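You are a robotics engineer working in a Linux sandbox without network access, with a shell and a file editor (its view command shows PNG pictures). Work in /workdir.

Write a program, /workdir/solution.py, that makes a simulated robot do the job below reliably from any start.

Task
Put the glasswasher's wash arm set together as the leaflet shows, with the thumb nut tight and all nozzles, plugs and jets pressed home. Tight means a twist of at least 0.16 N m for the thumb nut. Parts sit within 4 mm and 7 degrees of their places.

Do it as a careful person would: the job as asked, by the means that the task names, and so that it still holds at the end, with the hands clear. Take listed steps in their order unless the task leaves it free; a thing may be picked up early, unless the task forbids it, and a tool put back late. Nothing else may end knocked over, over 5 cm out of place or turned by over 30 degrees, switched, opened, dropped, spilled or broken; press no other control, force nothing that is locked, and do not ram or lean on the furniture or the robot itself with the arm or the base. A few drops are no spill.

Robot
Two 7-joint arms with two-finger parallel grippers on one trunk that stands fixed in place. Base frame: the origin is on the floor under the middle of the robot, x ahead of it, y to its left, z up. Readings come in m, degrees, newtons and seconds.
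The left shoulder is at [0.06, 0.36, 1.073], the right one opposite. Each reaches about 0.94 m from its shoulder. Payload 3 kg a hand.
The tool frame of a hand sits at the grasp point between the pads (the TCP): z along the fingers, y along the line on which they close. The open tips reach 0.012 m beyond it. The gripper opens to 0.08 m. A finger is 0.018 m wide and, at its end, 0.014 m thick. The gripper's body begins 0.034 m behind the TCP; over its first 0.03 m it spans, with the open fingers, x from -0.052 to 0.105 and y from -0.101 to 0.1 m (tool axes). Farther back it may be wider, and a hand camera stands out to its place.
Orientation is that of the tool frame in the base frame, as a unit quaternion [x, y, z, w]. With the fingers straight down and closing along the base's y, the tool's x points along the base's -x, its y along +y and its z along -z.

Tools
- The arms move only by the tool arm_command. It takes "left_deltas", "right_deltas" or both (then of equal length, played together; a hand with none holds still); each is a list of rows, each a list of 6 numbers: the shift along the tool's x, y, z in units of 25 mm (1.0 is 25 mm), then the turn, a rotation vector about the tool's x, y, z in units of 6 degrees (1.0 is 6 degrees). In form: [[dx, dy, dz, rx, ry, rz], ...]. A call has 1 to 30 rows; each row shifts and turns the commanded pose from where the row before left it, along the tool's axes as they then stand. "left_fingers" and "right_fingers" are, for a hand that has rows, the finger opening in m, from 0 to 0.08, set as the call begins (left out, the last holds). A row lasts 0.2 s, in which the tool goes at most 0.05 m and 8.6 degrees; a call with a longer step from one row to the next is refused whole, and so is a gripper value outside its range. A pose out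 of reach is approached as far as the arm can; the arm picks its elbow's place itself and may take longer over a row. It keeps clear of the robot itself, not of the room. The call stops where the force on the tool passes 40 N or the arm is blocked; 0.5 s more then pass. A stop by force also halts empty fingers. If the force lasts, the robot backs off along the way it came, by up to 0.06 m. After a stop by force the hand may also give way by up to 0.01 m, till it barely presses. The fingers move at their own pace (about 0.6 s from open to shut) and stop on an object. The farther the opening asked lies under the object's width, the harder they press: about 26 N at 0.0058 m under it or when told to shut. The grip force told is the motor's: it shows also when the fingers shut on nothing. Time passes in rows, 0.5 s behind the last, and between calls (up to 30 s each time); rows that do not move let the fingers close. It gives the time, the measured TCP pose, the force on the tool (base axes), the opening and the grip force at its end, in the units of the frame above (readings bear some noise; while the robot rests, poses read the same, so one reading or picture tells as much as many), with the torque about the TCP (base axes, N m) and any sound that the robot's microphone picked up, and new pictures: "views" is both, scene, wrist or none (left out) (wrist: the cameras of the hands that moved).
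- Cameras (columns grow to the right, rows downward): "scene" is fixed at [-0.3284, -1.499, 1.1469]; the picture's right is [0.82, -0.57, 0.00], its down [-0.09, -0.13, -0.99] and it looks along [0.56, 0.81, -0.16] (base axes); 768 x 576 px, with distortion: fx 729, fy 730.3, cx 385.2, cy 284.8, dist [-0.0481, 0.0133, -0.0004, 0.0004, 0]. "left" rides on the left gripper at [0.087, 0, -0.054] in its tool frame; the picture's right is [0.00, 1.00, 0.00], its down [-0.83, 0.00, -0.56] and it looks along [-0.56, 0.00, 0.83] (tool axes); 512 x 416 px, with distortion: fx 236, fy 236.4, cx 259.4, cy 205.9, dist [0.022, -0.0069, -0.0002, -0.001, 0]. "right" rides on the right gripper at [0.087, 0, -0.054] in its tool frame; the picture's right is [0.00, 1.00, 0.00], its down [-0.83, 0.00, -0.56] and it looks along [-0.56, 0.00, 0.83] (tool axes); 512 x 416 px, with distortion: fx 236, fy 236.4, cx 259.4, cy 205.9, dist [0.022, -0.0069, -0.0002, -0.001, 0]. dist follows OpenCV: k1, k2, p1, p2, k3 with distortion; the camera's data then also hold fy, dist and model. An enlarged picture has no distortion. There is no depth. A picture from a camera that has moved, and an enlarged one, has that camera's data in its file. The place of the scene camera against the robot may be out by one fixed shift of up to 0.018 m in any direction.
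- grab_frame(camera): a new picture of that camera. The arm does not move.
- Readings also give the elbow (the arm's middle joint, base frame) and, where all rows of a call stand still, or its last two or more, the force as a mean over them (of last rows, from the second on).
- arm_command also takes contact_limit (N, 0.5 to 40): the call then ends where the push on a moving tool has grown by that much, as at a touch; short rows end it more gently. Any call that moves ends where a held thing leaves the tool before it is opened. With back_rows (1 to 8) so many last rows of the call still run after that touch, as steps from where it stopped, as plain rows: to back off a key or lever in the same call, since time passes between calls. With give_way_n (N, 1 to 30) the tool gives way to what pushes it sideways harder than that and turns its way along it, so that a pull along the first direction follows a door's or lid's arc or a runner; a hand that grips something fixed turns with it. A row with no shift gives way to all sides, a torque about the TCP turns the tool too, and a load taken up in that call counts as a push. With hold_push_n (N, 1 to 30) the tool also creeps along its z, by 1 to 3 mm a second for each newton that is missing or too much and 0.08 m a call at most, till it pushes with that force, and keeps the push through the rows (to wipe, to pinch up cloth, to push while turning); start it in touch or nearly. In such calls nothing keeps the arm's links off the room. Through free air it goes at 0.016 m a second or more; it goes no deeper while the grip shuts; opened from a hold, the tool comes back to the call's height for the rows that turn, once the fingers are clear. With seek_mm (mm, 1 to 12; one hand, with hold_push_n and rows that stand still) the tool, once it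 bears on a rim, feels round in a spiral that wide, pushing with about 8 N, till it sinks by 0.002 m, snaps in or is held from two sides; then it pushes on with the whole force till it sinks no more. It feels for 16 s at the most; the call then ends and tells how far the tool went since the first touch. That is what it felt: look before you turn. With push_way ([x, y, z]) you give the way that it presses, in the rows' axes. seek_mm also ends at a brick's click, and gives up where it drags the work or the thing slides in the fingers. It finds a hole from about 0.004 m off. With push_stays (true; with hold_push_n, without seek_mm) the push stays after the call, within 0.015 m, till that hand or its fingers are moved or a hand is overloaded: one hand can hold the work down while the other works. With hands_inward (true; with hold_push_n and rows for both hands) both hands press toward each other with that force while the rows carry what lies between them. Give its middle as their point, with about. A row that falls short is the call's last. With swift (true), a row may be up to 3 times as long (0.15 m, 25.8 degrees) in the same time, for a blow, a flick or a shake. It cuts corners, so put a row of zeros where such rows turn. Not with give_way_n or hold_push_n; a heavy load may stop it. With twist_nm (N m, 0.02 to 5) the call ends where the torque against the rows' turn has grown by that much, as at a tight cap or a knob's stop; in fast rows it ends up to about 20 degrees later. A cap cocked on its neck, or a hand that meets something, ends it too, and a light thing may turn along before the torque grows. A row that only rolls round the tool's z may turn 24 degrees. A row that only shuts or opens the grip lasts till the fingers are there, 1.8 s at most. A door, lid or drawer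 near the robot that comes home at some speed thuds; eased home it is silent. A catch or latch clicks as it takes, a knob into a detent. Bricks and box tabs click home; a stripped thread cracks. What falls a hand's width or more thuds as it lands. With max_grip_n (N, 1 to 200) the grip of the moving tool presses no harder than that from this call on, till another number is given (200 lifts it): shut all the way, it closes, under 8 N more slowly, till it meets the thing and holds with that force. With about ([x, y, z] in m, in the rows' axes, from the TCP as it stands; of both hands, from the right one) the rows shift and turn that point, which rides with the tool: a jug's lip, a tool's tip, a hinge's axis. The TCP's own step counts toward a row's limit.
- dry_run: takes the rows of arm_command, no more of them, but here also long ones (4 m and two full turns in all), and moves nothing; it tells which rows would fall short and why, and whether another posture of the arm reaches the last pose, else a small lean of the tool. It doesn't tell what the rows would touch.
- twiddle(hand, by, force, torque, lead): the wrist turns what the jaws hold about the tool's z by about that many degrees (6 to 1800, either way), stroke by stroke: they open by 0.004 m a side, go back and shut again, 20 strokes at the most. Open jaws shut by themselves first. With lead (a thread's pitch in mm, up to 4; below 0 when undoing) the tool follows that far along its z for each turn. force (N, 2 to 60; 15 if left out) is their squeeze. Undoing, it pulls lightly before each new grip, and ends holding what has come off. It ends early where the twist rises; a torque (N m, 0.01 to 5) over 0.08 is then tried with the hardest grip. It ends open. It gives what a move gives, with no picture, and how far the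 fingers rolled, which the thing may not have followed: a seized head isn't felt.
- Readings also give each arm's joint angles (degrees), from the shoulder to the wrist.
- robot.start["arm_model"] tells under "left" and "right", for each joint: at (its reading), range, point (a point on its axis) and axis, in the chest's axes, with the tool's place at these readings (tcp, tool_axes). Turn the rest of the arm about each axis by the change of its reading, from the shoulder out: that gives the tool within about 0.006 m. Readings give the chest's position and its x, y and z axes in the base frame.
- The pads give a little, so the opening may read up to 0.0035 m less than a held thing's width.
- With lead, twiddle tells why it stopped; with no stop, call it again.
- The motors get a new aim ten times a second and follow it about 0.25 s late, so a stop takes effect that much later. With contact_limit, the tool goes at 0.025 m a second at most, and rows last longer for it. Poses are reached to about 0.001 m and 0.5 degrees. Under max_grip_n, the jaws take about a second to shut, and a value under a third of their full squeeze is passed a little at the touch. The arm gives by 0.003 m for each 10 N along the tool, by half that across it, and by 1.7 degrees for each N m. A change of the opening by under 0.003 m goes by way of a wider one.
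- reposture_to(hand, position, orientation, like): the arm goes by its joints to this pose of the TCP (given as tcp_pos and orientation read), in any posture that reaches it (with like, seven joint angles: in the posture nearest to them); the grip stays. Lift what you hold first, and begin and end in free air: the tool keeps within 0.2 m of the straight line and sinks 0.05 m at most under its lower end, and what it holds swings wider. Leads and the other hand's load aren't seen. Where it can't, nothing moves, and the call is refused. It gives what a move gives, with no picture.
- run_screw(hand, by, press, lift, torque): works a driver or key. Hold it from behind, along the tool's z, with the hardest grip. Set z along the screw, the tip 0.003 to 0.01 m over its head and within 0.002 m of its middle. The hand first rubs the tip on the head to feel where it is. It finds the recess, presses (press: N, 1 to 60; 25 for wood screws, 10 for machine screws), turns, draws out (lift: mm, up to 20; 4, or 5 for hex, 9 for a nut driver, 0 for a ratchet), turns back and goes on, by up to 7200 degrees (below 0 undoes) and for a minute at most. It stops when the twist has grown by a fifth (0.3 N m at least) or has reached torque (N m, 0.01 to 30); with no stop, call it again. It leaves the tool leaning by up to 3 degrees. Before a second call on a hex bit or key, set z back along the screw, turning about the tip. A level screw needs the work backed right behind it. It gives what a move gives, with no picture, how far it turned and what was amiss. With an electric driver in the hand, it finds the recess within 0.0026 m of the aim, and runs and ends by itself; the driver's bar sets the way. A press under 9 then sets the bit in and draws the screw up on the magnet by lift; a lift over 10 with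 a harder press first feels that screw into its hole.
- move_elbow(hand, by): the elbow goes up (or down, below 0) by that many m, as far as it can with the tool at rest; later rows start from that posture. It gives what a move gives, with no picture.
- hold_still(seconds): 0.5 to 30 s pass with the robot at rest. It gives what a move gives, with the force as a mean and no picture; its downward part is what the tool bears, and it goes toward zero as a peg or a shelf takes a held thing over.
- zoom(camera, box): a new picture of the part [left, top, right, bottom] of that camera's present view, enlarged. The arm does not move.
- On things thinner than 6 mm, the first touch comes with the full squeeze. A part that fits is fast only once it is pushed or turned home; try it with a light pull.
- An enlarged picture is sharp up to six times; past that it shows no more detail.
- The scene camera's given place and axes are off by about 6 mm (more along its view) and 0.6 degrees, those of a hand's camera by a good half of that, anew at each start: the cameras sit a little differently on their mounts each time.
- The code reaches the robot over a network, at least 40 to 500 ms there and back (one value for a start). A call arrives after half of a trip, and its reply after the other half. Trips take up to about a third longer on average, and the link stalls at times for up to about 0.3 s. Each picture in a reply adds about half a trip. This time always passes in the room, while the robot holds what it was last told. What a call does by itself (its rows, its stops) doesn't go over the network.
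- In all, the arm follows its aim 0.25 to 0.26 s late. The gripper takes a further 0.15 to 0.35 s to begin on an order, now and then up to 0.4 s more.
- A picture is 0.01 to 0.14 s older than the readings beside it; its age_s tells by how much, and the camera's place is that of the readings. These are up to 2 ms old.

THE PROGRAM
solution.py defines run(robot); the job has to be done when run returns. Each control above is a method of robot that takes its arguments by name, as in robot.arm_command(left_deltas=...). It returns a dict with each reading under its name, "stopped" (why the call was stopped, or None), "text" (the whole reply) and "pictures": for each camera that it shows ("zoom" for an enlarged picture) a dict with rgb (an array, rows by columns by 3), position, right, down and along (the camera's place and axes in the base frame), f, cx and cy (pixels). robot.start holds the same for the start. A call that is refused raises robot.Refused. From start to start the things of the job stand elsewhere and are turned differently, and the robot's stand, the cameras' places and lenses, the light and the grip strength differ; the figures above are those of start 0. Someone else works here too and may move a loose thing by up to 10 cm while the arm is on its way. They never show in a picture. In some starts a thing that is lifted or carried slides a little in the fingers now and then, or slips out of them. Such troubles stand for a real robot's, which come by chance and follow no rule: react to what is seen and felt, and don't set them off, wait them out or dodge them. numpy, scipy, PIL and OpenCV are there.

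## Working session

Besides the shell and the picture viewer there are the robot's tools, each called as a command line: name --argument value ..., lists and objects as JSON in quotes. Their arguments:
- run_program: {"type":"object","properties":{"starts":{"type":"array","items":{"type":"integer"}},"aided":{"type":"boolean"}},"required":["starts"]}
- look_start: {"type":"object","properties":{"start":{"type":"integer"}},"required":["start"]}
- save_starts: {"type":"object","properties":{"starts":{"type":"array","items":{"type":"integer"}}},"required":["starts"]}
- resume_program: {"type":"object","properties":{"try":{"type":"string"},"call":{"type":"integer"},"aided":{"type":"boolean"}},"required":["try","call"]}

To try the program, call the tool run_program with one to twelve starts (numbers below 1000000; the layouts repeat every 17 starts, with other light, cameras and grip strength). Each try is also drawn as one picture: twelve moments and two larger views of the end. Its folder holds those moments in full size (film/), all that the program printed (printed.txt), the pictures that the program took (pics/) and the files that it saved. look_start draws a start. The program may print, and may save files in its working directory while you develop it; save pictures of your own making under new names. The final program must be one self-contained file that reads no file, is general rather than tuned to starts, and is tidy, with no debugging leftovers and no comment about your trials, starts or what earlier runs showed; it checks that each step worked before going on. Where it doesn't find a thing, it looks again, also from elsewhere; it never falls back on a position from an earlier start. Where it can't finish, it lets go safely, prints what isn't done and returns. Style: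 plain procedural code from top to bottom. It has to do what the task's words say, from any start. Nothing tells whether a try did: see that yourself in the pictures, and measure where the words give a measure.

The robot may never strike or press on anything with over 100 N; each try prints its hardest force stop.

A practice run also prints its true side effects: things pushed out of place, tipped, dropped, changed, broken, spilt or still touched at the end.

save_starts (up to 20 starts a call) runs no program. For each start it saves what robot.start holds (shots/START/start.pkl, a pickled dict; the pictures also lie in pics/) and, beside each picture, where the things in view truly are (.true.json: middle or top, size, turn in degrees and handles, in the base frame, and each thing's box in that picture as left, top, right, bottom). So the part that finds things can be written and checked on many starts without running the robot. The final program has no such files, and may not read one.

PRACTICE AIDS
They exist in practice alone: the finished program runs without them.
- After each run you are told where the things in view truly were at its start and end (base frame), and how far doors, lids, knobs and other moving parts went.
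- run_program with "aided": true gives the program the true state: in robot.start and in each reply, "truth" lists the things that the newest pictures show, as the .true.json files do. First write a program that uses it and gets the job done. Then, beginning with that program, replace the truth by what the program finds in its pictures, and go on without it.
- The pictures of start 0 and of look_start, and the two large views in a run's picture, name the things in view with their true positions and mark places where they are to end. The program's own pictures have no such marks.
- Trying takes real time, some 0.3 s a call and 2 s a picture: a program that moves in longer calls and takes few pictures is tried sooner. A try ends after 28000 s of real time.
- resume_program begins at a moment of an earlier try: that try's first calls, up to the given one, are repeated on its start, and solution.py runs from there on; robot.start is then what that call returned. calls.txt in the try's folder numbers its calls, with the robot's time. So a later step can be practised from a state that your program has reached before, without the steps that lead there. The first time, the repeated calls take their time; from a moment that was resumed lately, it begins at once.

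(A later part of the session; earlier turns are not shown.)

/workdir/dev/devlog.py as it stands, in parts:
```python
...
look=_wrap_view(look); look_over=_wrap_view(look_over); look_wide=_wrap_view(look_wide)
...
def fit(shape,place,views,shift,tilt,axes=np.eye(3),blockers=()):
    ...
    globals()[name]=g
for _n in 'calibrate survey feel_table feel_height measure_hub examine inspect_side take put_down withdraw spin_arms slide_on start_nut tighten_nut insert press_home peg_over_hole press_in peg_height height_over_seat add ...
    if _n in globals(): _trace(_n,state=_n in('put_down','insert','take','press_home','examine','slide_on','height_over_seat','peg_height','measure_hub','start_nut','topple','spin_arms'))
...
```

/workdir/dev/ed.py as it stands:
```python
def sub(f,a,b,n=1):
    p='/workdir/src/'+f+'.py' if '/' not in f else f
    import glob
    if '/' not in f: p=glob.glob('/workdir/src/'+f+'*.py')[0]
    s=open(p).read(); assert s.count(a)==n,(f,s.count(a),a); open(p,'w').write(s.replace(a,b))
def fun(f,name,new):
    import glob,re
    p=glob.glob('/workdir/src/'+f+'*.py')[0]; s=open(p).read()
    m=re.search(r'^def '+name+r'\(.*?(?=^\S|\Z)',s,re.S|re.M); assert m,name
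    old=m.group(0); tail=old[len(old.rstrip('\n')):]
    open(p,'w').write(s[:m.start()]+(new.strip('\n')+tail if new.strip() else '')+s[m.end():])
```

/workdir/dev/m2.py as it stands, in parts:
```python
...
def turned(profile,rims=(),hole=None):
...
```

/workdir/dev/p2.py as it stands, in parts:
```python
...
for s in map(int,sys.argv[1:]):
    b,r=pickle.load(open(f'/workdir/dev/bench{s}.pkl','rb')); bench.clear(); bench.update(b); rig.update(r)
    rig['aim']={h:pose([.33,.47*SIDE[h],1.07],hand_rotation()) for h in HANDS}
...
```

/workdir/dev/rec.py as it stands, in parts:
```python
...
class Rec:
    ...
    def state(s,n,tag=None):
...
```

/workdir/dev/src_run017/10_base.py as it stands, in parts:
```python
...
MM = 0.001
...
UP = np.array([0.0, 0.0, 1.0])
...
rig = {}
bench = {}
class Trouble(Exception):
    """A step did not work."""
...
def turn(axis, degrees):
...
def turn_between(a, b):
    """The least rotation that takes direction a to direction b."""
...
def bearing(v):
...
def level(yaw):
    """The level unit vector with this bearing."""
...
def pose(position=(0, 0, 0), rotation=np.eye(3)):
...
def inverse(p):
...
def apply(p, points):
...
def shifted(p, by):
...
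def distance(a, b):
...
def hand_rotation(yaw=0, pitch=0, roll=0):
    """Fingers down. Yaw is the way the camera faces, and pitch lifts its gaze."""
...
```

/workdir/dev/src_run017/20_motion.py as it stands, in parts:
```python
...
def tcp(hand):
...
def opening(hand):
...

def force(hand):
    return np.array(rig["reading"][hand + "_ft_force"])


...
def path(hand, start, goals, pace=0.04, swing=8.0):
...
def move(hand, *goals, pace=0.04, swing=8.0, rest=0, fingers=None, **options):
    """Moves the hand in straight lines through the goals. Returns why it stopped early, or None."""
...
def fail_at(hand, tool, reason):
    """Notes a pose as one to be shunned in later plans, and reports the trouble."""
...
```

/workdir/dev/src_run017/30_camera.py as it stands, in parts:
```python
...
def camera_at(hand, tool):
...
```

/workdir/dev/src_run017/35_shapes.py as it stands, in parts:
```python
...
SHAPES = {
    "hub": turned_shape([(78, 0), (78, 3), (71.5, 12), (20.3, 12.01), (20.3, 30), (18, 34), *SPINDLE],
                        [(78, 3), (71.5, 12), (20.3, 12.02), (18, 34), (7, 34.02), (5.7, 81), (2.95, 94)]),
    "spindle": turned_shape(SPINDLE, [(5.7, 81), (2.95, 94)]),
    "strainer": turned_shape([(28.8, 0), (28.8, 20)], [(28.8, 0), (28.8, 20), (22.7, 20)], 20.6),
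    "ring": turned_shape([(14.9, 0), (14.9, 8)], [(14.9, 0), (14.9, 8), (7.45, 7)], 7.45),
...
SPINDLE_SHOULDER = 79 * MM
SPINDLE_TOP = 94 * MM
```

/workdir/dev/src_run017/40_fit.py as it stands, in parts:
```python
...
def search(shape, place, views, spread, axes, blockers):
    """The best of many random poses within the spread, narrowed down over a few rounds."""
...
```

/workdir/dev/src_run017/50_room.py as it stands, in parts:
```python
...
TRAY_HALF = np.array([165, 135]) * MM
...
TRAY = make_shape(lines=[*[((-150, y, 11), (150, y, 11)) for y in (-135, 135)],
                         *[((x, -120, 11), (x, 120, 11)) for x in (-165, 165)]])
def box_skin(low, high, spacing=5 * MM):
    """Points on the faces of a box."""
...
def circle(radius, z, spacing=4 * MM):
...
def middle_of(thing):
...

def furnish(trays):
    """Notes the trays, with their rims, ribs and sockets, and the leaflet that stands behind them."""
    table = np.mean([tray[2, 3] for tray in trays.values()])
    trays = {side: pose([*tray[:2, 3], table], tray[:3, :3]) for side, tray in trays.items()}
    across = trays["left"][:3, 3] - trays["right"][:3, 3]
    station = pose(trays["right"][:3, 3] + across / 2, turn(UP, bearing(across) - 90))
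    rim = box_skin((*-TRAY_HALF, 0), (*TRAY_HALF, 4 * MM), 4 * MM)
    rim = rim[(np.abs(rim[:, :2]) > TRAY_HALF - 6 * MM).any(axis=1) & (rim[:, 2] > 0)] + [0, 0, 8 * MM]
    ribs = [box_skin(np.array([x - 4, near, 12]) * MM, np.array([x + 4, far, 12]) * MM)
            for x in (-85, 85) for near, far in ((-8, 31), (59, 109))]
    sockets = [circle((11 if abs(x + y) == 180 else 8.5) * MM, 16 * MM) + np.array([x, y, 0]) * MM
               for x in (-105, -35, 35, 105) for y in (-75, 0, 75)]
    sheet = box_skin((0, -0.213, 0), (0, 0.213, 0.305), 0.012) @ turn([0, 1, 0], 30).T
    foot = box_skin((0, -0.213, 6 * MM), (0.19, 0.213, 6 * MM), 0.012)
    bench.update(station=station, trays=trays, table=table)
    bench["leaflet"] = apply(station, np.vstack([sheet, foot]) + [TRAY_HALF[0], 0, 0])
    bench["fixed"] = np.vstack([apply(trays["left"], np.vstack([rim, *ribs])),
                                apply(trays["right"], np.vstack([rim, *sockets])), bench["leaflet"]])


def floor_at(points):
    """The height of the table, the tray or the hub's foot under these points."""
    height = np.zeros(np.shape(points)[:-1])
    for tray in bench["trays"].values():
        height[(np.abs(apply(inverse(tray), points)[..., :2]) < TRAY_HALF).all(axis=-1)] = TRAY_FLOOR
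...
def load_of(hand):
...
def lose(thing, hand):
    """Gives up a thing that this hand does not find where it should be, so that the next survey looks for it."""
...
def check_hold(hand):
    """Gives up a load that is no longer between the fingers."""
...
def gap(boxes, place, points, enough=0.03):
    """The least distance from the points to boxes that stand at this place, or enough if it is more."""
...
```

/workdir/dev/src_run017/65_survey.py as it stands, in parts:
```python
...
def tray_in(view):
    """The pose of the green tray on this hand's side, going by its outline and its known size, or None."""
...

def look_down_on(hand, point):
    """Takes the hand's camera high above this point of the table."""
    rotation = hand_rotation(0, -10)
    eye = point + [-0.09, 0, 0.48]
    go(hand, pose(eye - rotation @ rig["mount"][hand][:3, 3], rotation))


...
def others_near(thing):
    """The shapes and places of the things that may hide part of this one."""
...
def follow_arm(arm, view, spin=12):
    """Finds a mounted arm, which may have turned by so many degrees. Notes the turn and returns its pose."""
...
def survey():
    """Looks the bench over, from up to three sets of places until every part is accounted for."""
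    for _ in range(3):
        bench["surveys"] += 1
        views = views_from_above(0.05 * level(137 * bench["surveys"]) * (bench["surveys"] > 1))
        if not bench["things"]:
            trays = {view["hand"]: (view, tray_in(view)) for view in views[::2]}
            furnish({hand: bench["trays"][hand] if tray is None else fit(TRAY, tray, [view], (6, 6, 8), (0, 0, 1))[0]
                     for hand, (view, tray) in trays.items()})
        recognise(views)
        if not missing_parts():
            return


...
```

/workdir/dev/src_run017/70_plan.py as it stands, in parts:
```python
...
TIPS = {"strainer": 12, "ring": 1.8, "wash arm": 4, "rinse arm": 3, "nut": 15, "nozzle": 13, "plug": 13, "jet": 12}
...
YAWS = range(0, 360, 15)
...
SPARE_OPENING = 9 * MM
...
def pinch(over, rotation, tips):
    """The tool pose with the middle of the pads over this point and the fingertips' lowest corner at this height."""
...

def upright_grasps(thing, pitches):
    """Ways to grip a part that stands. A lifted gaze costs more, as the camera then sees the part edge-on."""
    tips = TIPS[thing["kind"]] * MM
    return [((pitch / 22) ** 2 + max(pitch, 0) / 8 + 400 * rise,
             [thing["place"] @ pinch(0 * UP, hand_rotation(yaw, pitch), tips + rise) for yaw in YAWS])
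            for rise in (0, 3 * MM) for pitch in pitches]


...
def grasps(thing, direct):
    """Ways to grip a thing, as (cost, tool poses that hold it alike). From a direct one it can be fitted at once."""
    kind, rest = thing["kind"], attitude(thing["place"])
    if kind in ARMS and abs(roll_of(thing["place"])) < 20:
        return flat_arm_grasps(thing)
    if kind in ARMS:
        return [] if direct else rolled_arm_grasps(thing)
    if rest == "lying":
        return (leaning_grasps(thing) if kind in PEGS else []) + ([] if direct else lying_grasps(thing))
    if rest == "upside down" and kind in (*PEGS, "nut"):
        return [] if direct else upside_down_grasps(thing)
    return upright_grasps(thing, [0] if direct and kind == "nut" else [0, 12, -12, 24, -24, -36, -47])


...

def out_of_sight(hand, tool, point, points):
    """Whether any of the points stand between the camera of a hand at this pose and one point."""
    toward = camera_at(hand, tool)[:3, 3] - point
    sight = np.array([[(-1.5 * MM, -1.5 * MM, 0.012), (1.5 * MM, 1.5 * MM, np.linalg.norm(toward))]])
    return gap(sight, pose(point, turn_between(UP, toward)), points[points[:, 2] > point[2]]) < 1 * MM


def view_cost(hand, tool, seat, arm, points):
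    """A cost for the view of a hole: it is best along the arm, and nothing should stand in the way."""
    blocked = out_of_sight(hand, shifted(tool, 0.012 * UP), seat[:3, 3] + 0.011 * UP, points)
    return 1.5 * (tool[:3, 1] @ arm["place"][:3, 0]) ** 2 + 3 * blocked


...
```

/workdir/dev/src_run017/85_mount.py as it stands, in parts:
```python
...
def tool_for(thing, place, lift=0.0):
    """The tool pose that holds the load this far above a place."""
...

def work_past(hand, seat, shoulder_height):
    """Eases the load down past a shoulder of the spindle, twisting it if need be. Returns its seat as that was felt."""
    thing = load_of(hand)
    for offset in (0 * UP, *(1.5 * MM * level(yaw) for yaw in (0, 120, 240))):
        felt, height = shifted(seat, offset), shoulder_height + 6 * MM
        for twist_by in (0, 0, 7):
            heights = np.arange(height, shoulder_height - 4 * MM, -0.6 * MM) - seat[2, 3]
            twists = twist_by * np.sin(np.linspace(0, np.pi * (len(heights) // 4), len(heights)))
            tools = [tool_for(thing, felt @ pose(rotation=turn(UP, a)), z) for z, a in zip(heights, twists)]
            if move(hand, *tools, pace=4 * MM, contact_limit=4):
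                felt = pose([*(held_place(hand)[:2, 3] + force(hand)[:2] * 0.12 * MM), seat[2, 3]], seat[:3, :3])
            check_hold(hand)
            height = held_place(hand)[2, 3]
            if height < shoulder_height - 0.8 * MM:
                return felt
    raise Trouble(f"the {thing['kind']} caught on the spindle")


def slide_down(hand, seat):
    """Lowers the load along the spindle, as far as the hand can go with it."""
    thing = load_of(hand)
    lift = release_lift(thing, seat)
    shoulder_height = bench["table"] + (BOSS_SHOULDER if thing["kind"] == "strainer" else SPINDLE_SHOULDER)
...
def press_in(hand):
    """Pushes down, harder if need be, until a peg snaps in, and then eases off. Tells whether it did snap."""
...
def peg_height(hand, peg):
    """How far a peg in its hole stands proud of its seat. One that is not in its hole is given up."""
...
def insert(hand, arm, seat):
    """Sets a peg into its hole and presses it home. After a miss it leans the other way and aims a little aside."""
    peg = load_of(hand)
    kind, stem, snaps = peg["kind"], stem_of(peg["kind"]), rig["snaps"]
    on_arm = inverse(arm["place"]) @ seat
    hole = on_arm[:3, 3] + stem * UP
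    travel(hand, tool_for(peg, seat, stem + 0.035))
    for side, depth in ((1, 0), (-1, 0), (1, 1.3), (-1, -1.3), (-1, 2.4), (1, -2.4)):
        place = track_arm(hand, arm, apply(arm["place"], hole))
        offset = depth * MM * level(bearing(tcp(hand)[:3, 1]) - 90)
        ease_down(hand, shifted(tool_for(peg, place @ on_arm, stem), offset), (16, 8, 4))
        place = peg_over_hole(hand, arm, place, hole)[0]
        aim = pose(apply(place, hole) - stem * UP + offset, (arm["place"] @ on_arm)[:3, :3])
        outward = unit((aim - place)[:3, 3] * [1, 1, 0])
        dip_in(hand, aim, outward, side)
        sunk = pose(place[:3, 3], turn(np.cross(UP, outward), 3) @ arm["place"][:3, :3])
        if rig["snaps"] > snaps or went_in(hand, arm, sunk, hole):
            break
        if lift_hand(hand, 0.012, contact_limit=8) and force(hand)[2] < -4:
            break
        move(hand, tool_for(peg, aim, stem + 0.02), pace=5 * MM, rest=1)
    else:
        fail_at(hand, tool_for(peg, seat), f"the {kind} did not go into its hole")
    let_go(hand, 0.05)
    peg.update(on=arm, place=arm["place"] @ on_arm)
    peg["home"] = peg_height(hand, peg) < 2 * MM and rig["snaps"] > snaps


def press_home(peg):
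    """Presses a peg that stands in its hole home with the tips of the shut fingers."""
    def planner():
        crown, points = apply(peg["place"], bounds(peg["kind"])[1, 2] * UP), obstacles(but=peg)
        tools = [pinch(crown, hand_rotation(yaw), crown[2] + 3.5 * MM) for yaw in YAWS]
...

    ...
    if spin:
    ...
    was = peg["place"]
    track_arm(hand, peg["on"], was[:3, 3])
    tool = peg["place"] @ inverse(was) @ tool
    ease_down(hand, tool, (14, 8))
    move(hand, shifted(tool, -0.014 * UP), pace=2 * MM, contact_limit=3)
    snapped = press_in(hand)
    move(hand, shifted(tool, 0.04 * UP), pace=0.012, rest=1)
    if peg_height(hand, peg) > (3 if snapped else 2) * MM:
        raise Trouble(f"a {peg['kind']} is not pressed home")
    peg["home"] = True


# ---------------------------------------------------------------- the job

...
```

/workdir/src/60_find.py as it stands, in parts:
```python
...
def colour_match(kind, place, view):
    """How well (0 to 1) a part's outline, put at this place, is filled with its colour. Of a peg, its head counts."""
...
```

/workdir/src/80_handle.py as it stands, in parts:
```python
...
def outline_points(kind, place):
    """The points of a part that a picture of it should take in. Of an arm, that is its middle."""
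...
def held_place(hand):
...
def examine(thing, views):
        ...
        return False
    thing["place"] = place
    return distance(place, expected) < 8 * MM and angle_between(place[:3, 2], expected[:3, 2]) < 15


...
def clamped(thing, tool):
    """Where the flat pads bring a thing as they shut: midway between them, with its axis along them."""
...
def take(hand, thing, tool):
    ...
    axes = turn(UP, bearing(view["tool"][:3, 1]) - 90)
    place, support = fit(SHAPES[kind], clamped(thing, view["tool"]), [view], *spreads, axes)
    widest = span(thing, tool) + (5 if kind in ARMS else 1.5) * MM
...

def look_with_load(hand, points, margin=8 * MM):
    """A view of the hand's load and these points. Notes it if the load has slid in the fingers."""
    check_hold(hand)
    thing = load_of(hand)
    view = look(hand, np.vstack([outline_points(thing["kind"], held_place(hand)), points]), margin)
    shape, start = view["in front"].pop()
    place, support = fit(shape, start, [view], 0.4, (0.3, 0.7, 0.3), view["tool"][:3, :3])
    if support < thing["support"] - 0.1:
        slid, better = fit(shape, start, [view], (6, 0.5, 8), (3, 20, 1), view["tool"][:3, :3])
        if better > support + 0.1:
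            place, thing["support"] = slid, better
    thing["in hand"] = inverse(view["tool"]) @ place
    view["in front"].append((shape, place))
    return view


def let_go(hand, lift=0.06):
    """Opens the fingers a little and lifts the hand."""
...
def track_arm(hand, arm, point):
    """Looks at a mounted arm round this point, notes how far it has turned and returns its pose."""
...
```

```bash
cd /workdir && grep -n "held thing left" runs/01[0-7]_*/log.txt | cut -c1-170; echo; cat > dev/a.py <<'E'
import re,glob,sys,numpy as np
for f in sorted(glob.glob(f'/workdir/runs/01[1567]_*/log.txt')):
    L=open(f).read().split('\n')
    for n,l in enumerate(L):
        m=re.search(r'fit look_with_load (.+?) v\[(\d+)\] s=([\d.]+) d(\[.*?\]) r(\[.*?\])',l); k=re.search(r'fit look_with_load (.+?) v\[(\d+)\] s=([\d.]+)',L[n-1])
        if m and k and k[2]==m[2] and float(m[3])>float(k[3])+0.1 and float(m[3])>0.55 and (np.linalg.norm(eval(m[4]))>1.5 or np.linalg.norm(eval(m[5]))>4):
            prev=[x for x in L[max(0,n-12):n] if x.strip().startswith('>')]
            print(f.split('/')[-2],n+1,m[1],k[3],m[3],m[4],m[5],prev[-1].strip()[:14] if prev else '')
E
python3 dev/a.py
```

```text
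runs/010_start6/log.txt:163:  #122 t=209.7  n=4 | r p[563.3, 56.8, 861.6] F[-1.2, 0.8, 0.1] T[0.0, -0.02, -0.03] w0.0 g16.2 q[52, 31, -12, 114, 59, 24, -85] stopped in ro
runs/011_start6/log.txt:174: #121 t=181.7  n=6 contact_limit=12 | l p[718.5, 365.8, 804.1] F[0.0, 0.3, 0.2] T[-0.02, -0.03, -0.01] w0.0 g18.3 q[-21, 42, 21, 102, -20, 38,
runs/016_start20/log.txt:961:  #640 t=1176.3  n=6 | r p[477.4, -22.0, 846.1] F[-0.7, 1.2, 0.0] T[0.01, -0.02, 0.03] w20.3 g0.1 q[-37, 63, 76, 138, -122, 66, 106] stopped 
runs/016_start22/log.txt:1295:  #754 t=1449.8  n=6 | r p[465.5, -127.3, 843.2] F[0.0, -0.4, -0.3] T[-0.02, 0.0, 0.01] w18.4 g0.1 q[24, 20, 6, 126, -4, 57, -2] stopped in 
runs/017_start38/log.txt:1197:  #651 t=1307.2  n=6 | r p[501.2, -71.6, 837.6] F[0.9, 0.3, 0.4] T[0.01, -0.02, 0.03] w19.2 g0.0 q[57, 22, -23, 129, 18, 35, 6] stopped in r
runs/017_start41/log.txt:1144:  #626 t=1382.0  n=6 | r p[396.4, 216.9, 860.0] F[-0.7, 0.8, 0.3] T[-0.03, 0.03, 0.01] w28.8 g0.1 q[90, 46, -34, 90, 13, 59, -62] stopped in
runs/017_start42/log.txt:1032:  #637 t=1251.8  n=6 | r p[670.7, -77.2, 843.9] F[-1.3, -0.4, 1.0] T[0.05, -0.03, -0.01] w29.5 g0.1 q[23, 38, 1, 99, 10, 42, -87] stopped in
runs/017_start42/log.txt:1115: #677 t=1320.2  n=15 | r p[611.0, 119.3, 947.0] F[0.5, -1.6, 1.9] T[0.12, 0.08, 0.01] w42.2 g0.0 q[43, 40, -2, 78, 0, 62, -50] stopped in ro
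runs/017_start42/log.txt:1116: !! TROUBLE survey the right hand was stopped on its way (stopped in row 4 (right hand): the held thing left the tool; the commanded pose is
runs/017_start42/log.txt:1218:  #740 t=1444.5  n=6 | r p[565.6, 60.5, 835.2] F[-0.4, -1.4, 0.4] T[0.06, -0.02, 0.02] w20.2 g0.1 q[66, 38, -27, 108, 23, 32, 11] stopped in
runs/017_start43/log.txt:719:  #405 t=827.4  n=6 | r p[542.3, -16.5, 831.6] F[-0.3, 0.0, 0.5] T[-0.02, -0.02, -0.02] w28.9 g0.1 q[55, 28, -18, 124, 18, 22, -7] stopped in
runs/017_start43/log.txt:1003:  #540 t=1061.4  n=6 | r p[583.3, -26.6, 837.7] F[-0.7, 0.8, 1.2] T[-0.01, -0.01, 0.0] w18.9 g0.0 q[10, 33, 23, 113, -21, 36, 0] stopped in 
runs/017_start47/log.txt:914:  #490 t=997.4  n=6 | r p[508.4, 189.1, 843.9] F[-0.2, 0.4, 0.6] T[0.02, 0.02, 0.0] w29.0 g0.0 q[63, 45, -12, 87, -6, 50, -80] stopped in row
runs/017_start50/log.txt:685:  #392 t=822.5  n=6 | r p[573.6, 112.6, 838.6] F[0.4, -0.4, 1.0] T[0.07, 0.02, 0.0] w27.7 g0.0 q[17, 52, 37, 85, -48, 63, -51] stopped in row
runs/017_start50/log.txt:808:  #449 t=911.2  n=6 | r p[689.8, 30.2, 839.0] F[-0.6, -0.1, 0.4] T[0.02, -0.02, 0.03] w18.9 g0.0 q[11, 50, 26, 85, -29, 43, 14] stopped in ro
runs/017_start50/log.txt:964:  #534 t=1039.5  n=6 | r p[550.6, -59.0, 844.2] F[-1.0, 0.2, 1.0] T[0.01, -0.01, 0.01] w20.4 g0.1 q[1, 28, 30, 122, -26, 35, 17] stopped in r

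011_start1 1066 nozzle 0.68 0.81 [-2.3, 2.6, -1.3] [3.0, 2.3, -0.0] > peg_over_hol
011_start6 76 strainer 0.47 0.88 [-0.3, 1.1, -4.0] [2.9, 0.7, 0.0] > slide_on lef
011_start6 677 nozzle 0.68 0.80 [-1.3, 1.4, -0.8] [1.2, 1.1, -0.0] > peg_over_hol
011_start6 783 plug 0.64 0.77 [1.1, -1.2, 0.6] [-0.3, -0.9, -0.1] > peg_over_hol
011_start6 1283 jet 0.54 0.67 [1.5, 0.8, -0.1] [1.9, -4.1, 0.0] > peg_over_hol
011_start8 236 rinse arm 0.48 0.94 [-0.1, -0.0, -4.2] [-2.9, 2.4, 0.1] > slide_on lef
011_start8 857 jet 0.56 0.76 [-0.1, -0.5, 1.7] [5.9, -1.9, -0.1] > peg_over_hol
011_start8 990 jet 0.27 0.88 [0.3, 0.7, -1.5] [-2.0, 0.6, 0.0] > insert left 
011_start8 1142 jet 0.54 0.65 [-1.1, -1.7, -0.4] [-3.7, 2.4, -0.0] > insert left 
011_start8 1278 jet 0.59 0.72 [-0.3, -0.5, -2.3] [-2.4, 1.5, -0.1] > peg_over_hol
011_start8 1351 jet 0.48 0.91 [0.9, 1.7, 0.1] [5.5, -3.3, -0.3] > press_in lef
011_start8 1367 jet 0.58 0.71 [-0.1, -0.2, 2.2] [0.8, -0.2, 0.2] > peg_over_hol
011_start8 1509 jet 0.70 0.82 [-1.5, -0.9, 0.5] [-1.4, 2.1, 0.1] > peg_over_hol
011_start8 1575 jet 0.50 0.73 [1.7, 1.1, -0.4] [2.3, -3.8, 0.0] > peg_over_hol
016_start18 408 plug 0.48 0.60 [-1.4, 0.8, -0.7] [2.5, 4.8, -0.2] > insert right
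016_start18 856 plug 0.60 0.72 [1.1, 1.4, 0.5] [-1.2, 1.2, 0.1] > peg_over_hol
016_start18 868 plug 0.60 0.80 [-1.6, -2.0, -0.6] [1.3, -1.4, -0.2] > peg_over_hol
016_start18 1093 plug 0.57 0.72 [1.9, 1.8, 0.7] [-1.0, 1.1, -0.0] > peg_over_hol
016_start18 1124 plug 0.59 0.82 [-2.2, -1.6, -0.7] [1.0, -1.7, -0.2] > peg_over_hol
016_start18 1225 plug 0.53 0.69 [0.2, 1.6, 0.6] [-3.4, 0.6, 0.1] > peg_over_hol
016_start18 1301 plug 0.52 0.65 [1.0, 4.2, 1.7] [5.5, -1.3, -0.0] > peg_over_hol
016_start20 274 rinse arm 0.61 0.98 [-0.9, -0.4, -4.1] [-2.3, 4.0, 0.2] > slide_on lef
016_start20 731 jet 0.53 0.75 [-3.4, -0.6, 4.0] [0.5, 1.6, 0.3] > peg_over_hol
016_start20 738 jet 0.36 0.67 [-3.9, -0.5, -1.5] [0.3, -0.6, 0.1] > peg_over_hol
016_start20 744 jet 0.48 0.86 [5.1, 0.5, -2.4] [-0.8, 7.3, -0.1] > peg_over_hol
016_start20 771 jet 0.67 0.78 [2.3, 0.2, -0.2] [-0.1, 2.4, 0.1] > peg_over_hol
016_start20 936 jet 0.38 0.78 [0.1, 0.1, 1.8] [-0.0, -0.5, -0.1] > peg_over_hol
016_start20 956 jet 0.46 0.62 [0.0, -0.1, 6.3] [0.2, 2.0, 0.3] > peg_over_hol
016_start21 475 jet 0.57 0.76 [-1.7, -0.7, 0.8] [-1.9, 4.8, -0.0] > peg_over_hol
016_start21 605 jet 0.30 0.69 [-0.1, -0.0, 2.0] [-0.2, 0.4, -0.0] > peg_over_hol
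016_start21 632 jet 0.52 0.66 [1.7, 0.8, -0.5] [1.7, -4.3, -0.2] > peg_over_hol
016_start21 646 jet 0.37 0.63 [-1.0, -0.3, 3.3] [-4.4, 11.1, -0.0] > peg_over_hol
016_start22 108 ring 0.12 0.97 [0.1, 1.5, -2.7] [1.4, -0.8, -0.0] > slide_on lef
016_start22 153 wash arm 0.42 0.91 [0.4, -0.5, -2.8] [-1.8, -2.4, 0.2] > slide_on lef
016_start22 272 nut 0.28 0.61 [0.2, -0.0, -3.8] [0.2, -0.1, -0.0] > start_nut ri
016_start22 366 nozzle 0.52 0.67 [1.9, -2.1, 0.9] [1.7, 1.8, -0.0] > peg_over_hol
016_start22 423 nozzle 0.33 0.58 [-1.4, 1.6, 8.6] [-4.1, -3.6, -0.2] > peg_over_hol
016_start22 430 nozzle 0.38 0.75 [1.1, -1.2, -9.0] [-1.3, -1.2, -0.0] > peg_over_hol
016_start22 623 nozzle 0.69 0.81 [0.5, -1.0, -0.0] [-5.1, -2.8, 0.1] > peg_over_hol
016_start22 629 nozzle 0.60 0.74 [-0.3, 0.6, 0.1] [5.4, 3.0, -0.2] > peg_over_hol
016_start22 656 nozzle 0.64 0.88 [0.6, -1.4, 0.6] [2.9, 1.5, -0.0] > peg_over_hol
016_start22 669 nozzle 0.66 0.81 [-0.9, 1.9, -0.6] [-1.0, -0.4, -0.1] > peg_over_hol
016_start22 1103 jet 0.60 0.72 [-1.3, -1.1, 0.0] [-3.2, 3.9, -0.1] > peg_over_hol
016_start22 1122 jet 0.61 0.80 [0.0, 0.1, 2.4] [2.0, -2.7, 0.1] > peg_over_hol
016_start22 1215 jet 0.47 0.83 [-2.1, -1.5, -0.4] [-4.6, 7.0, -0.0] > peg_over_hol
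016_start22 1290 jet 0.44 0.84 [1.3, 1.0, 0.3] [3.6, -5.4, 0.0] > peg_over_hol
016_start22 1401 plug 0.70 0.80 [0.8, -1.2, 0.5] [-3.2, -2.6, 0.0] > peg_over_hol
016_start28 388 nozzle 0.58 0.72 [0.9, -1.2, 0.5] [1.8, 1.1, 0.2] > peg_over_hol
016_start28 449 nozzle 0.45 0.63 [-1.1, 1.2, -0.9] [-4.5, -3.7, -0.2] > peg_over_hol
016_start28 600 nozzle 0.67 0.87 [2.8, -2.8, 1.2] [-0.3, -0.4, 0.1] > peg_over_hol
016_start28 613 nozzle 0.64 0.76 [-2.6, 2.7, -1.0] [0.2, 0.6, -0.2] > peg_over_hol
016_start28 621 nozzle 0.63 0.83 [1.8, -1.9, 0.7] [-2.1, -2.2, 0.1] > peg_over_hol
016_start28 628 nozzle 0.58 0.72 [-0.9, 0.9, -0.5] [3.4, 3.2, 0.1] > peg_over_hol
016_start28 649 nozzle 0.54 0.68 [-1.0, 1.0, -0.7] [-4.5, -4.2, -0.2] > peg_over_hol
016_start28 662 nozzle 0.46 0.80 [1.3, -1.4, 0.9] [0.6, 0.1, 0.3] > peg_over_hol
016_start28 669 nozzle 0.59 0.75 [-0.8, 0.8, -0.4] [3.8, 3.8, -0.0] > peg_over_hol
016_start28 721 nozzle 0.52 0.70 [-2.0, 1.9, 1.9] [1.7, 2.1, -0.2] > peg_over_hol
016_start28 728 nozzle 0.34 0.67 [0.7, -0.8, -2.2] [-1.7, -2.1, 0.2] > peg_over_hol
016_start28 797 nozzle 0.53 0.74 [4.0, -3.9, 0.5] [-1.6, -1.8, 0.1] > peg_over_hol
016_start28 804 nozzle 0.49 0.65 [-2.1, 2.0, -1.0] [-3.3, -3.5, 0.1] > peg_over_hol
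016_start30 146 wash arm 0.40 0.90 [0.6, -0.9, -4.4] [-4.2, -2.3, -0.1] > slide_on lef
016_start30 1230 jet 0.63 0.81 [1.1, 0.5, 1.0] [2.5, -5.6, -0.1] > peg_over_hol
016_start30 1236 jet 0.62 0.76 [-0.9, -0.4, 1.5] [0.3, -0.8, 0.0] > peg_over_hol
016_start31 316 plug 0.19 0.89 [1.0, -1.0, -1.8] [-1.9, -1.8, -0.0] > insert right
016_start31 483 plug 0.54 0.85 [-1.5, 1.6, -0.2] [2.8, 2.8, 0.1] > peg_over_hol
016_start31 515 plug 0.58 0.77 [-1.1, 1.2, -0.7] [2.2, 1.8, 0.1] > peg_over_hol
016_start31 535 plug 0.52 0.87 [1.9, -2.0, 1.0] [-4.6, -4.5, -0.1] > peg_over_hol
016_start31 665 jet 0.64 0.79 [1.4, 1.0, -0.3] [2.1, -2.9, -0.0] > peg_over_hol
016_start33 712 jet 0.17 0.78 [-0.6, 0.8, 5.8] [1.2, -2.7, 0.3] > peg_over_hol
016_start33 905 jet 0.64 0.76 [0.1, 1.7, 0.5] [3.6, -0.0, 0.2] > peg_over_hol
016_start33 1067 jet 0.64 0.79 [0.1, -2.1, -0.8] [2.2, -0.0, -0.0] > peg_over_hol
016_start33 1073 jet 0.63 0.75 [-0.0, 0.1, 0.5] [-6.9, 0.0, -0.0] > peg_over_hol
016_start33 1118 jet 0.56 0.77 [0.0, 0.4, 0.6] [-4.6, -0.2, -0.1] > peg_over_hol
017_start35 835 plug 0.52 0.73 [-1.4, 0.8, 0.8] [2.1, 5.1, -0.5] > insert right
017_start35 842 plug 0.58 0.68 [0.1, -0.1, -1.5] [-0.1, -0.1, -0.0] > peg_over_hol
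017_start35 1006 jet 0.69 0.79 [-1.1, -1.2, -0.5] [-1.8, 1.3, 0.0] > peg_over_hol
017_start35 1016 jet 0.34 0.74 [-1.8, -2.2, 1.1] [-3.8, 3.3, 0.0] > peg_over_hol
017_start35 1023 jet 0.63 0.80 [-1.1, -1.2, 0.6] [-4.7, 3.7, 0.0] > peg_over_hol
017_start35 1367 jet 0.56 0.81 [1.4, 1.0, 0.4] [2.2, -2.9, 0.2] > peg_over_hol
017_start38 112 ring 0.16 0.97 [0.0, -0.1, -2.2] [-1.2, 0.3, -0.0] > unwind right
017_start38 888 nozzle 0.60 0.71 [-1.7, 3.1, 4.1] [4.9, 1.9, 0.3] > peg_over_hol
017_start38 895 nozzle 0.22 0.75 [1.6, -2.9, -4.0] [-2.2, -1.0, -0.0] > peg_over_hol
017_start39 213 wash arm 0.44 0.89 [0.1, -0.6, -3.0] [-2.6, -0.5, -0.1] > slide_on lef
017_start39 251 rinse arm 0.62 0.95 [-0.5, -0.2, -2.1] [-1.0, 2.0, 0.1] > slide_on lef
017_start39 879 nozzle 0.48 0.77 [0.1, 0.1, 0.6] [4.1, -5.2, -0.0] > peg_over_hol
017_start39 958 plug 0.66 0.77 [2.4, 1.1, -1.2] [1.9, -3.4, -0.1] > peg_over_hol
017_start41 690 nozzle 0.48 0.60 [0.3, -3.5, 1.1] [-2.2, -0.0, -0.1] > peg_over_hol
017_start41 949 nozzle 0.71 0.88 [0.4, -0.8, -2.2] [-1.6, -0.7, -0.2] > peg_over_hol
017_start41 1049 plug 0.64 0.76 [0.5, -0.8, -1.2] [2.0, 1.1, 0.0] > peg_over_hol
017_start42 399 rinse arm 0.21 0.86 [-1.6, -0.8, 5.1] [-2.5, 13.4, 0.6] > slide_on lef
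017_start42 435 ring 0.24 0.95 [0.6, 0.1, 2.6] [2.6, 3.2, -0.1] > slide_on lef
017_start42 697 nozzle 0.68 0.80 [0.7, 2.3, -0.6] [3.7, -0.8, 0.2] > peg_over_hol
017_start43 190 rinse arm 0.60 0.95 [-0.5, -0.3, -2.4] [-1.9, 2.4, 0.1] > slide_on lef
017_start43 823 plug 0.43 0.79 [-0.7, 3.6, -1.6] [3.2, 0.7, 0.1] > insert right
017_start43 890 jet 0.60 0.76 [0.1, 0.2, 1.4] [4.4, -4.3, 0.0] > peg_over_hol
017_start47 146 wash arm 0.38 0.90 [0.4, -0.4, -3.3] [-2.6, -2.7, 0.1] > slide_on lef
017_start47 241 rinse arm 0.57 0.93 [-0.3, -0.2, -3.0] [-2.5, 2.7, 0.1] > slide_on lef
017_start47 248 rinse arm 0.72 0.97 [-0.2, -0.2, -1.7] [-1.2, 1.4, 0.2] > slide_on lef
017_start47 441 nozzle 0.64 0.90 [-1.2, 0.8, -2.5] [-0.1, -0.1, -0.0] > insert right
017_start47 495 nozzle 0.38 0.92 [0.1, -0.1, -2.0] [1.9, 1.5, 0.0] > insert left 
017_start47 866 plug 0.36 0.88 [-0.3, 0.3, -3.2] [-2.1, -1.7, -0.1] > insert right
017_start47 1071 jet 0.65 0.82 [-0.9, -1.0, 0.0] [-4.8, 4.4, -0.0] > peg_over_hol
017_start47 1128 jet 0.29 0.93 [-0.1, -0.1, -1.6] [0.0, 0.2, -0.0] > insert right
017_start47 1219 jet 0.60 0.85 [-1.1, -1.2, 1.0] [-1.5, 1.1, -0.0] > peg_over_hol
017_start47 1241 jet 0.66 0.83 [1.3, 1.4, -1.2] [2.3, -2.0, 0.0] > peg_over_hol
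017_start47 1263 jet 0.61 0.80 [-1.3, -1.4, 1.5] [-0.5, -0.1, 0.0] > peg_over_hol
017_start47 1323 jet 0.35 0.83 [0.4, 0.4, 2.3] [0.0, 0.3, 0.0] > peg_over_hol
017_start47 1354 jet 0.66 0.80 [-0.9, -1.0, 2.3] [-7.2, 7.0, 0.2] > peg_over_hol
017_start50 625 nozzle 0.63 0.85 [0.2, -0.4, -3.1] [3.1, 1.8, 0.1] > peg_over_hol
017_start50 903 jet 0.47 0.65 [-0.2, -0.1, 2.3] [3.0, -4.4, -0.1] > peg_over_hol
```

```bash
cd /workdir/dev && cat > a.py <<'E'
import sys; sys.path.insert(0,'/workdir/dev')
from ed import *
# ---- release
sub('20','''def force(hand):''','''def squeeze(hand):
    return rig["reading"][hand + "_finger_force"]


def force(hand):''')
fun('80','let_go','''def let_go(hand, lift=0.06, wider=SPARE_OPENING):
    """Opens the fingers a little and lifts the hand. Fingers that still pinch or catch something open further."""
    if load_of(hand):
        load_of(hand)["held"] = None
    clear = shifted(rig["aim"][hand], lift * UP)
    for _ in range(3):
        move(hand, rig["aim"][hand], rest=1, fingers=opening(hand) + wider)
        if squeeze(hand) < 3 and not move(hand, clear, pace=5 * MM, rest=1, contact_limit=6):
            return
    raise Trouble(f"the {hand} hand does not come free")
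''')
# ---- in-hand looks
fun('80','look_with_load','''def look_with_load(hand, points, margin=8 * MM):
    """A view of the hand's load and these points. Notes it if the load has slid in the fingers."""
    check_hold(hand)
    thing = load_of(hand)
    view = look(hand, np.vstack([outline_points(thing["kind"], held_place(hand)), points]), margin)
    shape, start = view["in front"].pop()
    axes, blockers = view["tool"][:3, :3], others_near({"place": start})
    place, support = fit(shape, start, [view], 0.4, (0.3, 0.7, 0.3), axes, blockers)
    if support < max(thing["support"] - 0.1, 0.6):
        slid, better = fit(shape, start, [view], (6, 0.5, 8), (3, 20, 1), axes, blockers)
        if better > max(support + 0.1, 0.45) and colour_match(thing["kind"], slid, view) > 0.8:
            place, support, thing["support"] = slid, better, better
    thing.update({"in hand": inverse(view["tool"]) @ place, "support": max(support, thing["support"])})
    view["in front"].append((shape, place))
    return view
''')
sub('80','''    place, support = fit(SHAPES[kind], clamped(thing, view["tool"]), [view], *spreads, axes)''',
'''    place, support = fit(SHAPES[kind], clamped(thing, view["tool"]), [view], *spreads, axes, others_near(thing))''')
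sub('80','''    thing["place"] = place
    return distance(place, expected) < 8 * MM''','''    was, thing["place"] = middle_of(thing), place
    if np.linalg.norm(middle_of(thing) - was) > 0.02:
        lose(thing, views[0]["hand"])
    return distance(place, expected) < 8 * MM''')
# ---- line of sight
fun('70','out_of_sight','''def out_of_sight(hand, tool, point, points):
    """Whether any of the points stand between the camera of a hand at this pose and the surroundings of one point."""
    toward = camera_at(hand, tool)[:3, 3] - point
    sight = np.array([[(-4 * MM, -4 * MM, 0.014), (4 * MM, 4 * MM, np.linalg.norm(toward))]])
    return gap(sight, pose(point, turn_between(UP, toward)), points[points[:, 2] > point[2] + 6 * MM]) < 1 * MM
''')
sub('70','''** 2 + 3 * blocked''','''** 2 + 5 * blocked''')
fun('70','upright_grasps','''def upright_grasps(thing, pitches, yaws):
    """Ways to grip a part that stands. A lifted gaze costs more, as the camera then sees the part edge-on."""
    tips = TIPS[thing["kind"]] * MM
    return [((pitch / 22) ** 2 + max(pitch, 0) / 8 + 400 * rise,
             [thing["place"] @ pinch(0 * UP, hand_rotation(yaw, pitch), tips + rise) for yaw in yaws])
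            for rise in (0, 3 * MM) for pitch in pitches]
''')
sub('70','''    return upright_grasps(thing, [0] if direct and kind == "nut" else [0, 12, -12, 24, -24, -36, -47])''',
'''    pitches = [0] if direct and kind == "nut" else [0, 12, -12, 24, -24, -36, -47]
    if direct:
        return upright_grasps(thing, pitches, YAWS)
    return upright_grasps(thing, pitches + [6, -6, 18, -18, -30], range(0, 360, 5))''')
# ---- spindle shoulder
fun('85','work_past','''def work_past(hand, seat, shoulder_height):
    """Eases the load down past a shoulder of the spindle, feeling round for the place where it sinks deepest.

    Returns its seat as that was felt.
    """
    thing = load_of(hand)
    lowest, middle = np.inf, seat
    for offset in (0 * UP, *(1.5 * MM * level(yaw) for yaw in (0, 120, 240, 180, 300, 60))):
        felt, height = shifted(middle, offset), shoulder_height + 6 * MM
        for twist_by in (0, 0, 7):
            heights = np.arange(height, shoulder_height - 4 * MM, -0.6 * MM) - seat[2, 3]
            twists = twist_by * np.sin(np.linspace(0, np.pi * (len(heights) // 4), len(heights)))
            tools = [tool_for(thing, felt @ pose(rotation=turn(UP, a)), z) for z, a in zip(heights, twists)]
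            if move(hand, *tools, pace=4 * MM, contact_limit=4):
                felt = pose([*(held_place(hand)[:2, 3] + force(hand)[:2] * 0.12 * MM), seat[2, 3]], seat[:3, :3])
            check_hold(hand)
            height = held_place(hand)[2, 3]
            if height < shoulder_height - 0.8 * MM:
                return felt
        lowest, middle = min((lowest, middle), (height, felt), key=first)
    raise Trouble(f"the {thing['kind']} caught on the spindle")
''')
# ---- pegs home
fun('85','peg_height','''def stands_in_hole(hand, peg):
    """Whether a close look shows a peg standing in its hole. Notes how far the arms have turned."""
    kind, arm = peg["kind"], peg["on"]
    view = look(hand, outline_points(kind, peg["place"]), 0.035)
    seat = follow_arm(arm, view) @ inverse(arm["place"]) @ peg["place"]
    place, support = fit(SHAPES[kind], shifted(seat, 2 * MM * UP), [view], (1, 1, 6), 2, blockers=others_near(peg))
    return support > 0.48 and colour_match(kind, place, view) == 1
''')
sub('85','''        place = track_arm(hand, arm, apply(arm["place"], hole))
        offset''','''        place = track_arm(hand, arm, apply(arm["place"], hole))
        if peg["support"] < 0.45 and peg.get("moves", 0) < 3:
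            raise Trouble(f"the {kind} is not in the fingers as expected")
        offset''')
sub('85','''    let_go(hand, 0.05)
    peg.update(on=arm, place=arm["place"] @ on_arm)
    peg["home"] = peg_height(hand, peg) < 2 * MM and rig["snaps"] > snaps
''','''    peg.update(on=arm, place=arm["place"] @ on_arm, home=rig["snaps"] > snaps)
    let_go(hand, 0.05, 6 * MM)
''')
sub('85','''    """Presses a peg that stands in its hole home with the tips of the shut fingers."""''',
'''    """Presses a peg that stands in its hole with the shut fingertips, until it snaps in or is felt to be home."""''')
sub('85','''    track_arm(hand, peg["on"], was[:3, 3])
    tool =''','''    if not stands_in_hole(hand, peg):
        lose(peg, hand)
    tool =''')
sub('85','''    snapped = press_in(hand)
    move(hand, shifted(tool, 0.04 * UP), pace=0.012, rest=1)
    if peg_height(hand, peg) > (3 if snapped else 2) * MM:
        raise Trouble(f"a {peg['kind']} is not pressed home")
    peg["home"] = True
''','''    snapped = press_in(hand)
    sag = np.radians(ARM_PLAY) * distance(peg["place"], peg["on"]["place"])
    proud = (tcp(hand) - tool)[2, 3] + 3.5 * MM + sag
    peg["home"] = snapped or -1.5 * MM < proud < 2 * MM
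    move(hand, shifted(tool, 0.04 * UP), pace=0.012, rest=1)
    if not peg["home"]:
        fail_at(hand, tool, f"a {peg['kind']} is not pressed home")
''')
sub('85','''turn(np.cross(UP, outward), 3) @ arm''','''turn(np.cross(UP, outward), ARM_PLAY) @ arm''')
sub('35','''SPINDLE_TOP = 94 * MM
''','''SPINDLE_TOP = 94 * MM
# How far a mounted arm tilts under a light push.
ARM_PLAY = 3.1
''')
# ---- trays
fun('50','furnish','''def furnish(trays):
    """Notes the table's height and the leaflet, which stands behind the two trays."""
    table = np.mean([tray[2, 3] for tray in trays.values()])
    trays = {side: pose([*tray[:2, 3], table], tray[:3, :3]) for side, tray in trays.items()}
    across = trays["left"][:3, 3] - trays["right"][:3, 3]
    station = pose(trays["right"][:3, 3] + across / 2, turn(UP, bearing(across) - 90))
    sheet = box_skin((0, -0.213, 0), (0, 0.213, 0.305), 0.012) @ turn([0, 1, 0], 30).T
    foot = box_skin((0, -0.213, 6 * MM), (0.19, 0.213, 6 * MM), 0.012)
    bench.update(station=station, table=table, leaflet=apply(station, np.vstack([sheet, foot]) + [TRAY_HALF[0], 0, 0]))
    note_trays(trays)


def note_trays(trays):
    """Notes where the trays are, with their rims, ribs and sockets."""
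    rim = box_skin((*-TRAY_HALF, 0), (*TRAY_HALF, 4 * MM), 4 * MM)
    rim = rim[(np.abs(rim[:, :2]) > TRAY_HALF - 6 * MM).any(axis=1) & (rim[:, 2] > 0)] + [0, 0, 8 * MM]
    ribs = [box_skin(np.array([x - 4, near, 12]) * MM, np.array([x + 4, far, 12]) * MM)
            for x in (-85, 85) for near, far in ((-8, 31), (59, 109))]
    sockets = [circle((11 if abs(x + y) == 180 else 8.5) * MM, 16 * MM) + np.array([x, y, 0]) * MM
               for x in (-105, -35, 35, 105) for y in (-75, 0, 75)]
    bench["trays"] = trays
    bench["fixed"] = np.vstack([apply(trays["left"], np.vstack([rim, *ribs])),
                                apply(trays["right"], np.vstack([rim, *sockets])), bench["leaflet"]])
''')
sub('65','''def look_down_on(hand, point):''','''def measure_tray(view):
    """The pose of the tray on this hand's side, closely."""
    seen = tray_in(view)
    return bench["trays"][view["hand"]] if seen is None else fit(TRAY, seen, [view], (6, 6, 8), (0, 0, 1))[0]


def follow_tray(view):
    """The pose of the tray on this hand's side, which someone may have moved since it was measured."""
    known, seen = bench["trays"][view["hand"]], tray_in(view)
    starts = [known] if seen is None else [known, pose([*seen[:2, 3], known[2, 3]], seen[:3, :3])]
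    place, support = max((fit(TRAY, start, [view], (8, 8, 0), (0, 0, 2)) for start in starts), key=second)
    return place if support > 0.5 and distance(place, known) > 8 * MM else known


def look_down_on(hand, point):''')
sub('65','''        if not bench["things"]:
            trays = {view["hand"]: (view, tray_in(view)) for view in views[::2]}
            furnish({hand: bench["trays"][hand] if tray is None else fit(TRAY, tray, [view], (6, 6, 8), (0, 0, 1))[0]
                     for hand, (view, tray) in trays.items()})
''','''        if bench["things"]:
            note_trays({view["hand"]: follow_tray(view) for view in views[::2]})
        else:
            furnish({view["hand"]: measure_tray(view) for view in views[::2]})
''')
E
python3 a.py && sed -i 's/ peg_height height_over_seat add_part/ stands_in_hole let_go follow_tray height_over_seat add_part/; s/'"'"'peg_height'"'"'/'"'"'stands_in_hole'"'"'/' devlog.py && cd .. && python3 dev/und.py | grep -v "unused local"; cat > dev/a.py <<'E'
from rec import *
for start in (37,39,42,35,41):
    R=Rec('017',start)
    for st in [s for s in R.states if s['tag']=='recognise'][1:]:
        R.state(st['n'],'recognise')
        ids=[i for i,v in R.views.items() if v['n']<=st['n']][-4:]
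        out=[]
        for i in ids[::2]:
            v=R.view(i); known=bench['trays'][v['hand']]; seen=tray_in(v)
            starts = [known] if seen is None else [known, pose([*seen[:2, 3], known[2, 3]], seen[:3, :3])]
            F=[fit(TRAY, s, [v], (8, 8, 0), (0, 0, 2)) for s in starts]
            out.append(' '.join(f"{s:.2f}{np.round((p-known)[:2,3]*1000).astype(int)}{bearing(p[:3,0])-bearing(known[:3,0]):.1f}" for p,s in F))
        print(start,st['n'],' | '.join(out))
E
cd dev; python3 a.py
```

```text
unused []
long [(376, 124), (387, 123), (390, 132), (570, 125), (996, 126), (1240, 124), (1282, 122), (1475, 122), (1888, 124), (2322, 152), (2341, 130), (2343, 152), (2346, 225), (2353, 133), (2354, 193), (2366, 192), (2370, 123), (2374, 163), (2376, 207), (2378, 247), (2388, 122), (2392, 125), (2397, 282), (2398, 187), (2407, 215)]
37 162 0.34[3 9]-0.5 0.90[ 5 61]-4.5 | 0.97[0 0]-0.1 0.97[0 0]-0.1
37 196 0.24[5 7]-0.8 0.89[ 5 59]-4.3 | 1.00[-1  0]-0.0 1.00[-1  0]-0.0
37 230 0.30[1 9]-1.0 0.85[ 5 60]-4.5 | 0.92[0 0]-0.0 0.92[0 0]-0.0
37 264 0.40[3 4]-3.0 0.86[ 5 61]-4.5 | 0.98[-1  0]-0.0 0.97[-1  0]-0.0
39 86 0.86[0 0]0.0 0.87[0 0]0.0 | 0.99[0 0]-0.1 0.99[0 0]-0.1
39 438 0.90[0 0]0.1 0.90[0 0]0.1 | 0.96[0 0]-0.0 0.96[0 0]-0.0
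39 472 0.96[0 0]0.0 0.95[0 0]0.0 | 0.96[0 0]-0.1 0.96[0 0]-0.1
39 638 0.98[0 0]0.0 0.99[0 0]0.1 | 0.97[0 0]-0.0 0.97[0 0]-0.0
39 677 0.92[1 0]0.1 0.94[1 0]0.2 | 0.95[-1  0]-0.0 0.95[-1  0]-0.0
39 718 0.97[0 1]0.0 0.97[0 1]0.0 | 0.97[0 0]-0.1 0.97[0 0]-0.1
42 99 0.90[0 0]0.1 0.90[0 0]0.1 | 0.97[0 0]-0.0 0.97[0 0]-0.0
42 157 0.82[0 0]0.0 0.82[0 0]0.0 | 0.93[-1  1]-0.1 0.93[-1  1]-0.2
42 240 0.95[0 0]-0.1 0.96[0 0]-0.1 | 0.99[ 0 -1]-0.0 0.99[ 0 -1]-0.0
42 529 0.96[-1  0]0.2 0.96[-1  0]0.2 | 0.99[0 0]-0.0 0.99[0 0]-0.0
42 599 0.93[0 0]0.1 0.91[0 0]0.1 | 0.94[0 0]-0.0 0.95[0 0]-0.0
42 702 0.94[-1  0]0.0 0.94[-1  0]0.0 | 0.99[-1  0]-0.0 0.99[-1  0]-0.0
35 625 0.95[0 0]0.1 0.93[0 1]0.1 | 0.91[1 1]-0.5 0.90[1 1]-0.5
41 259 0.90[0 1]-0.2 0.90[0 1]-0.2 | 0.98[0 0]-0.1 0.98[0 0]-0.1
41 481 0.92[0 1]0.0 0.91[0 1]-0.0 | 0.90[-1  0]-0.1 0.90[-1  0]-0.1
41 684 0.96[1 0]-0.1 0.95[1 0]-0.1 | 0.98[0 0]-0.1 0.98[0 0]-0.1
```

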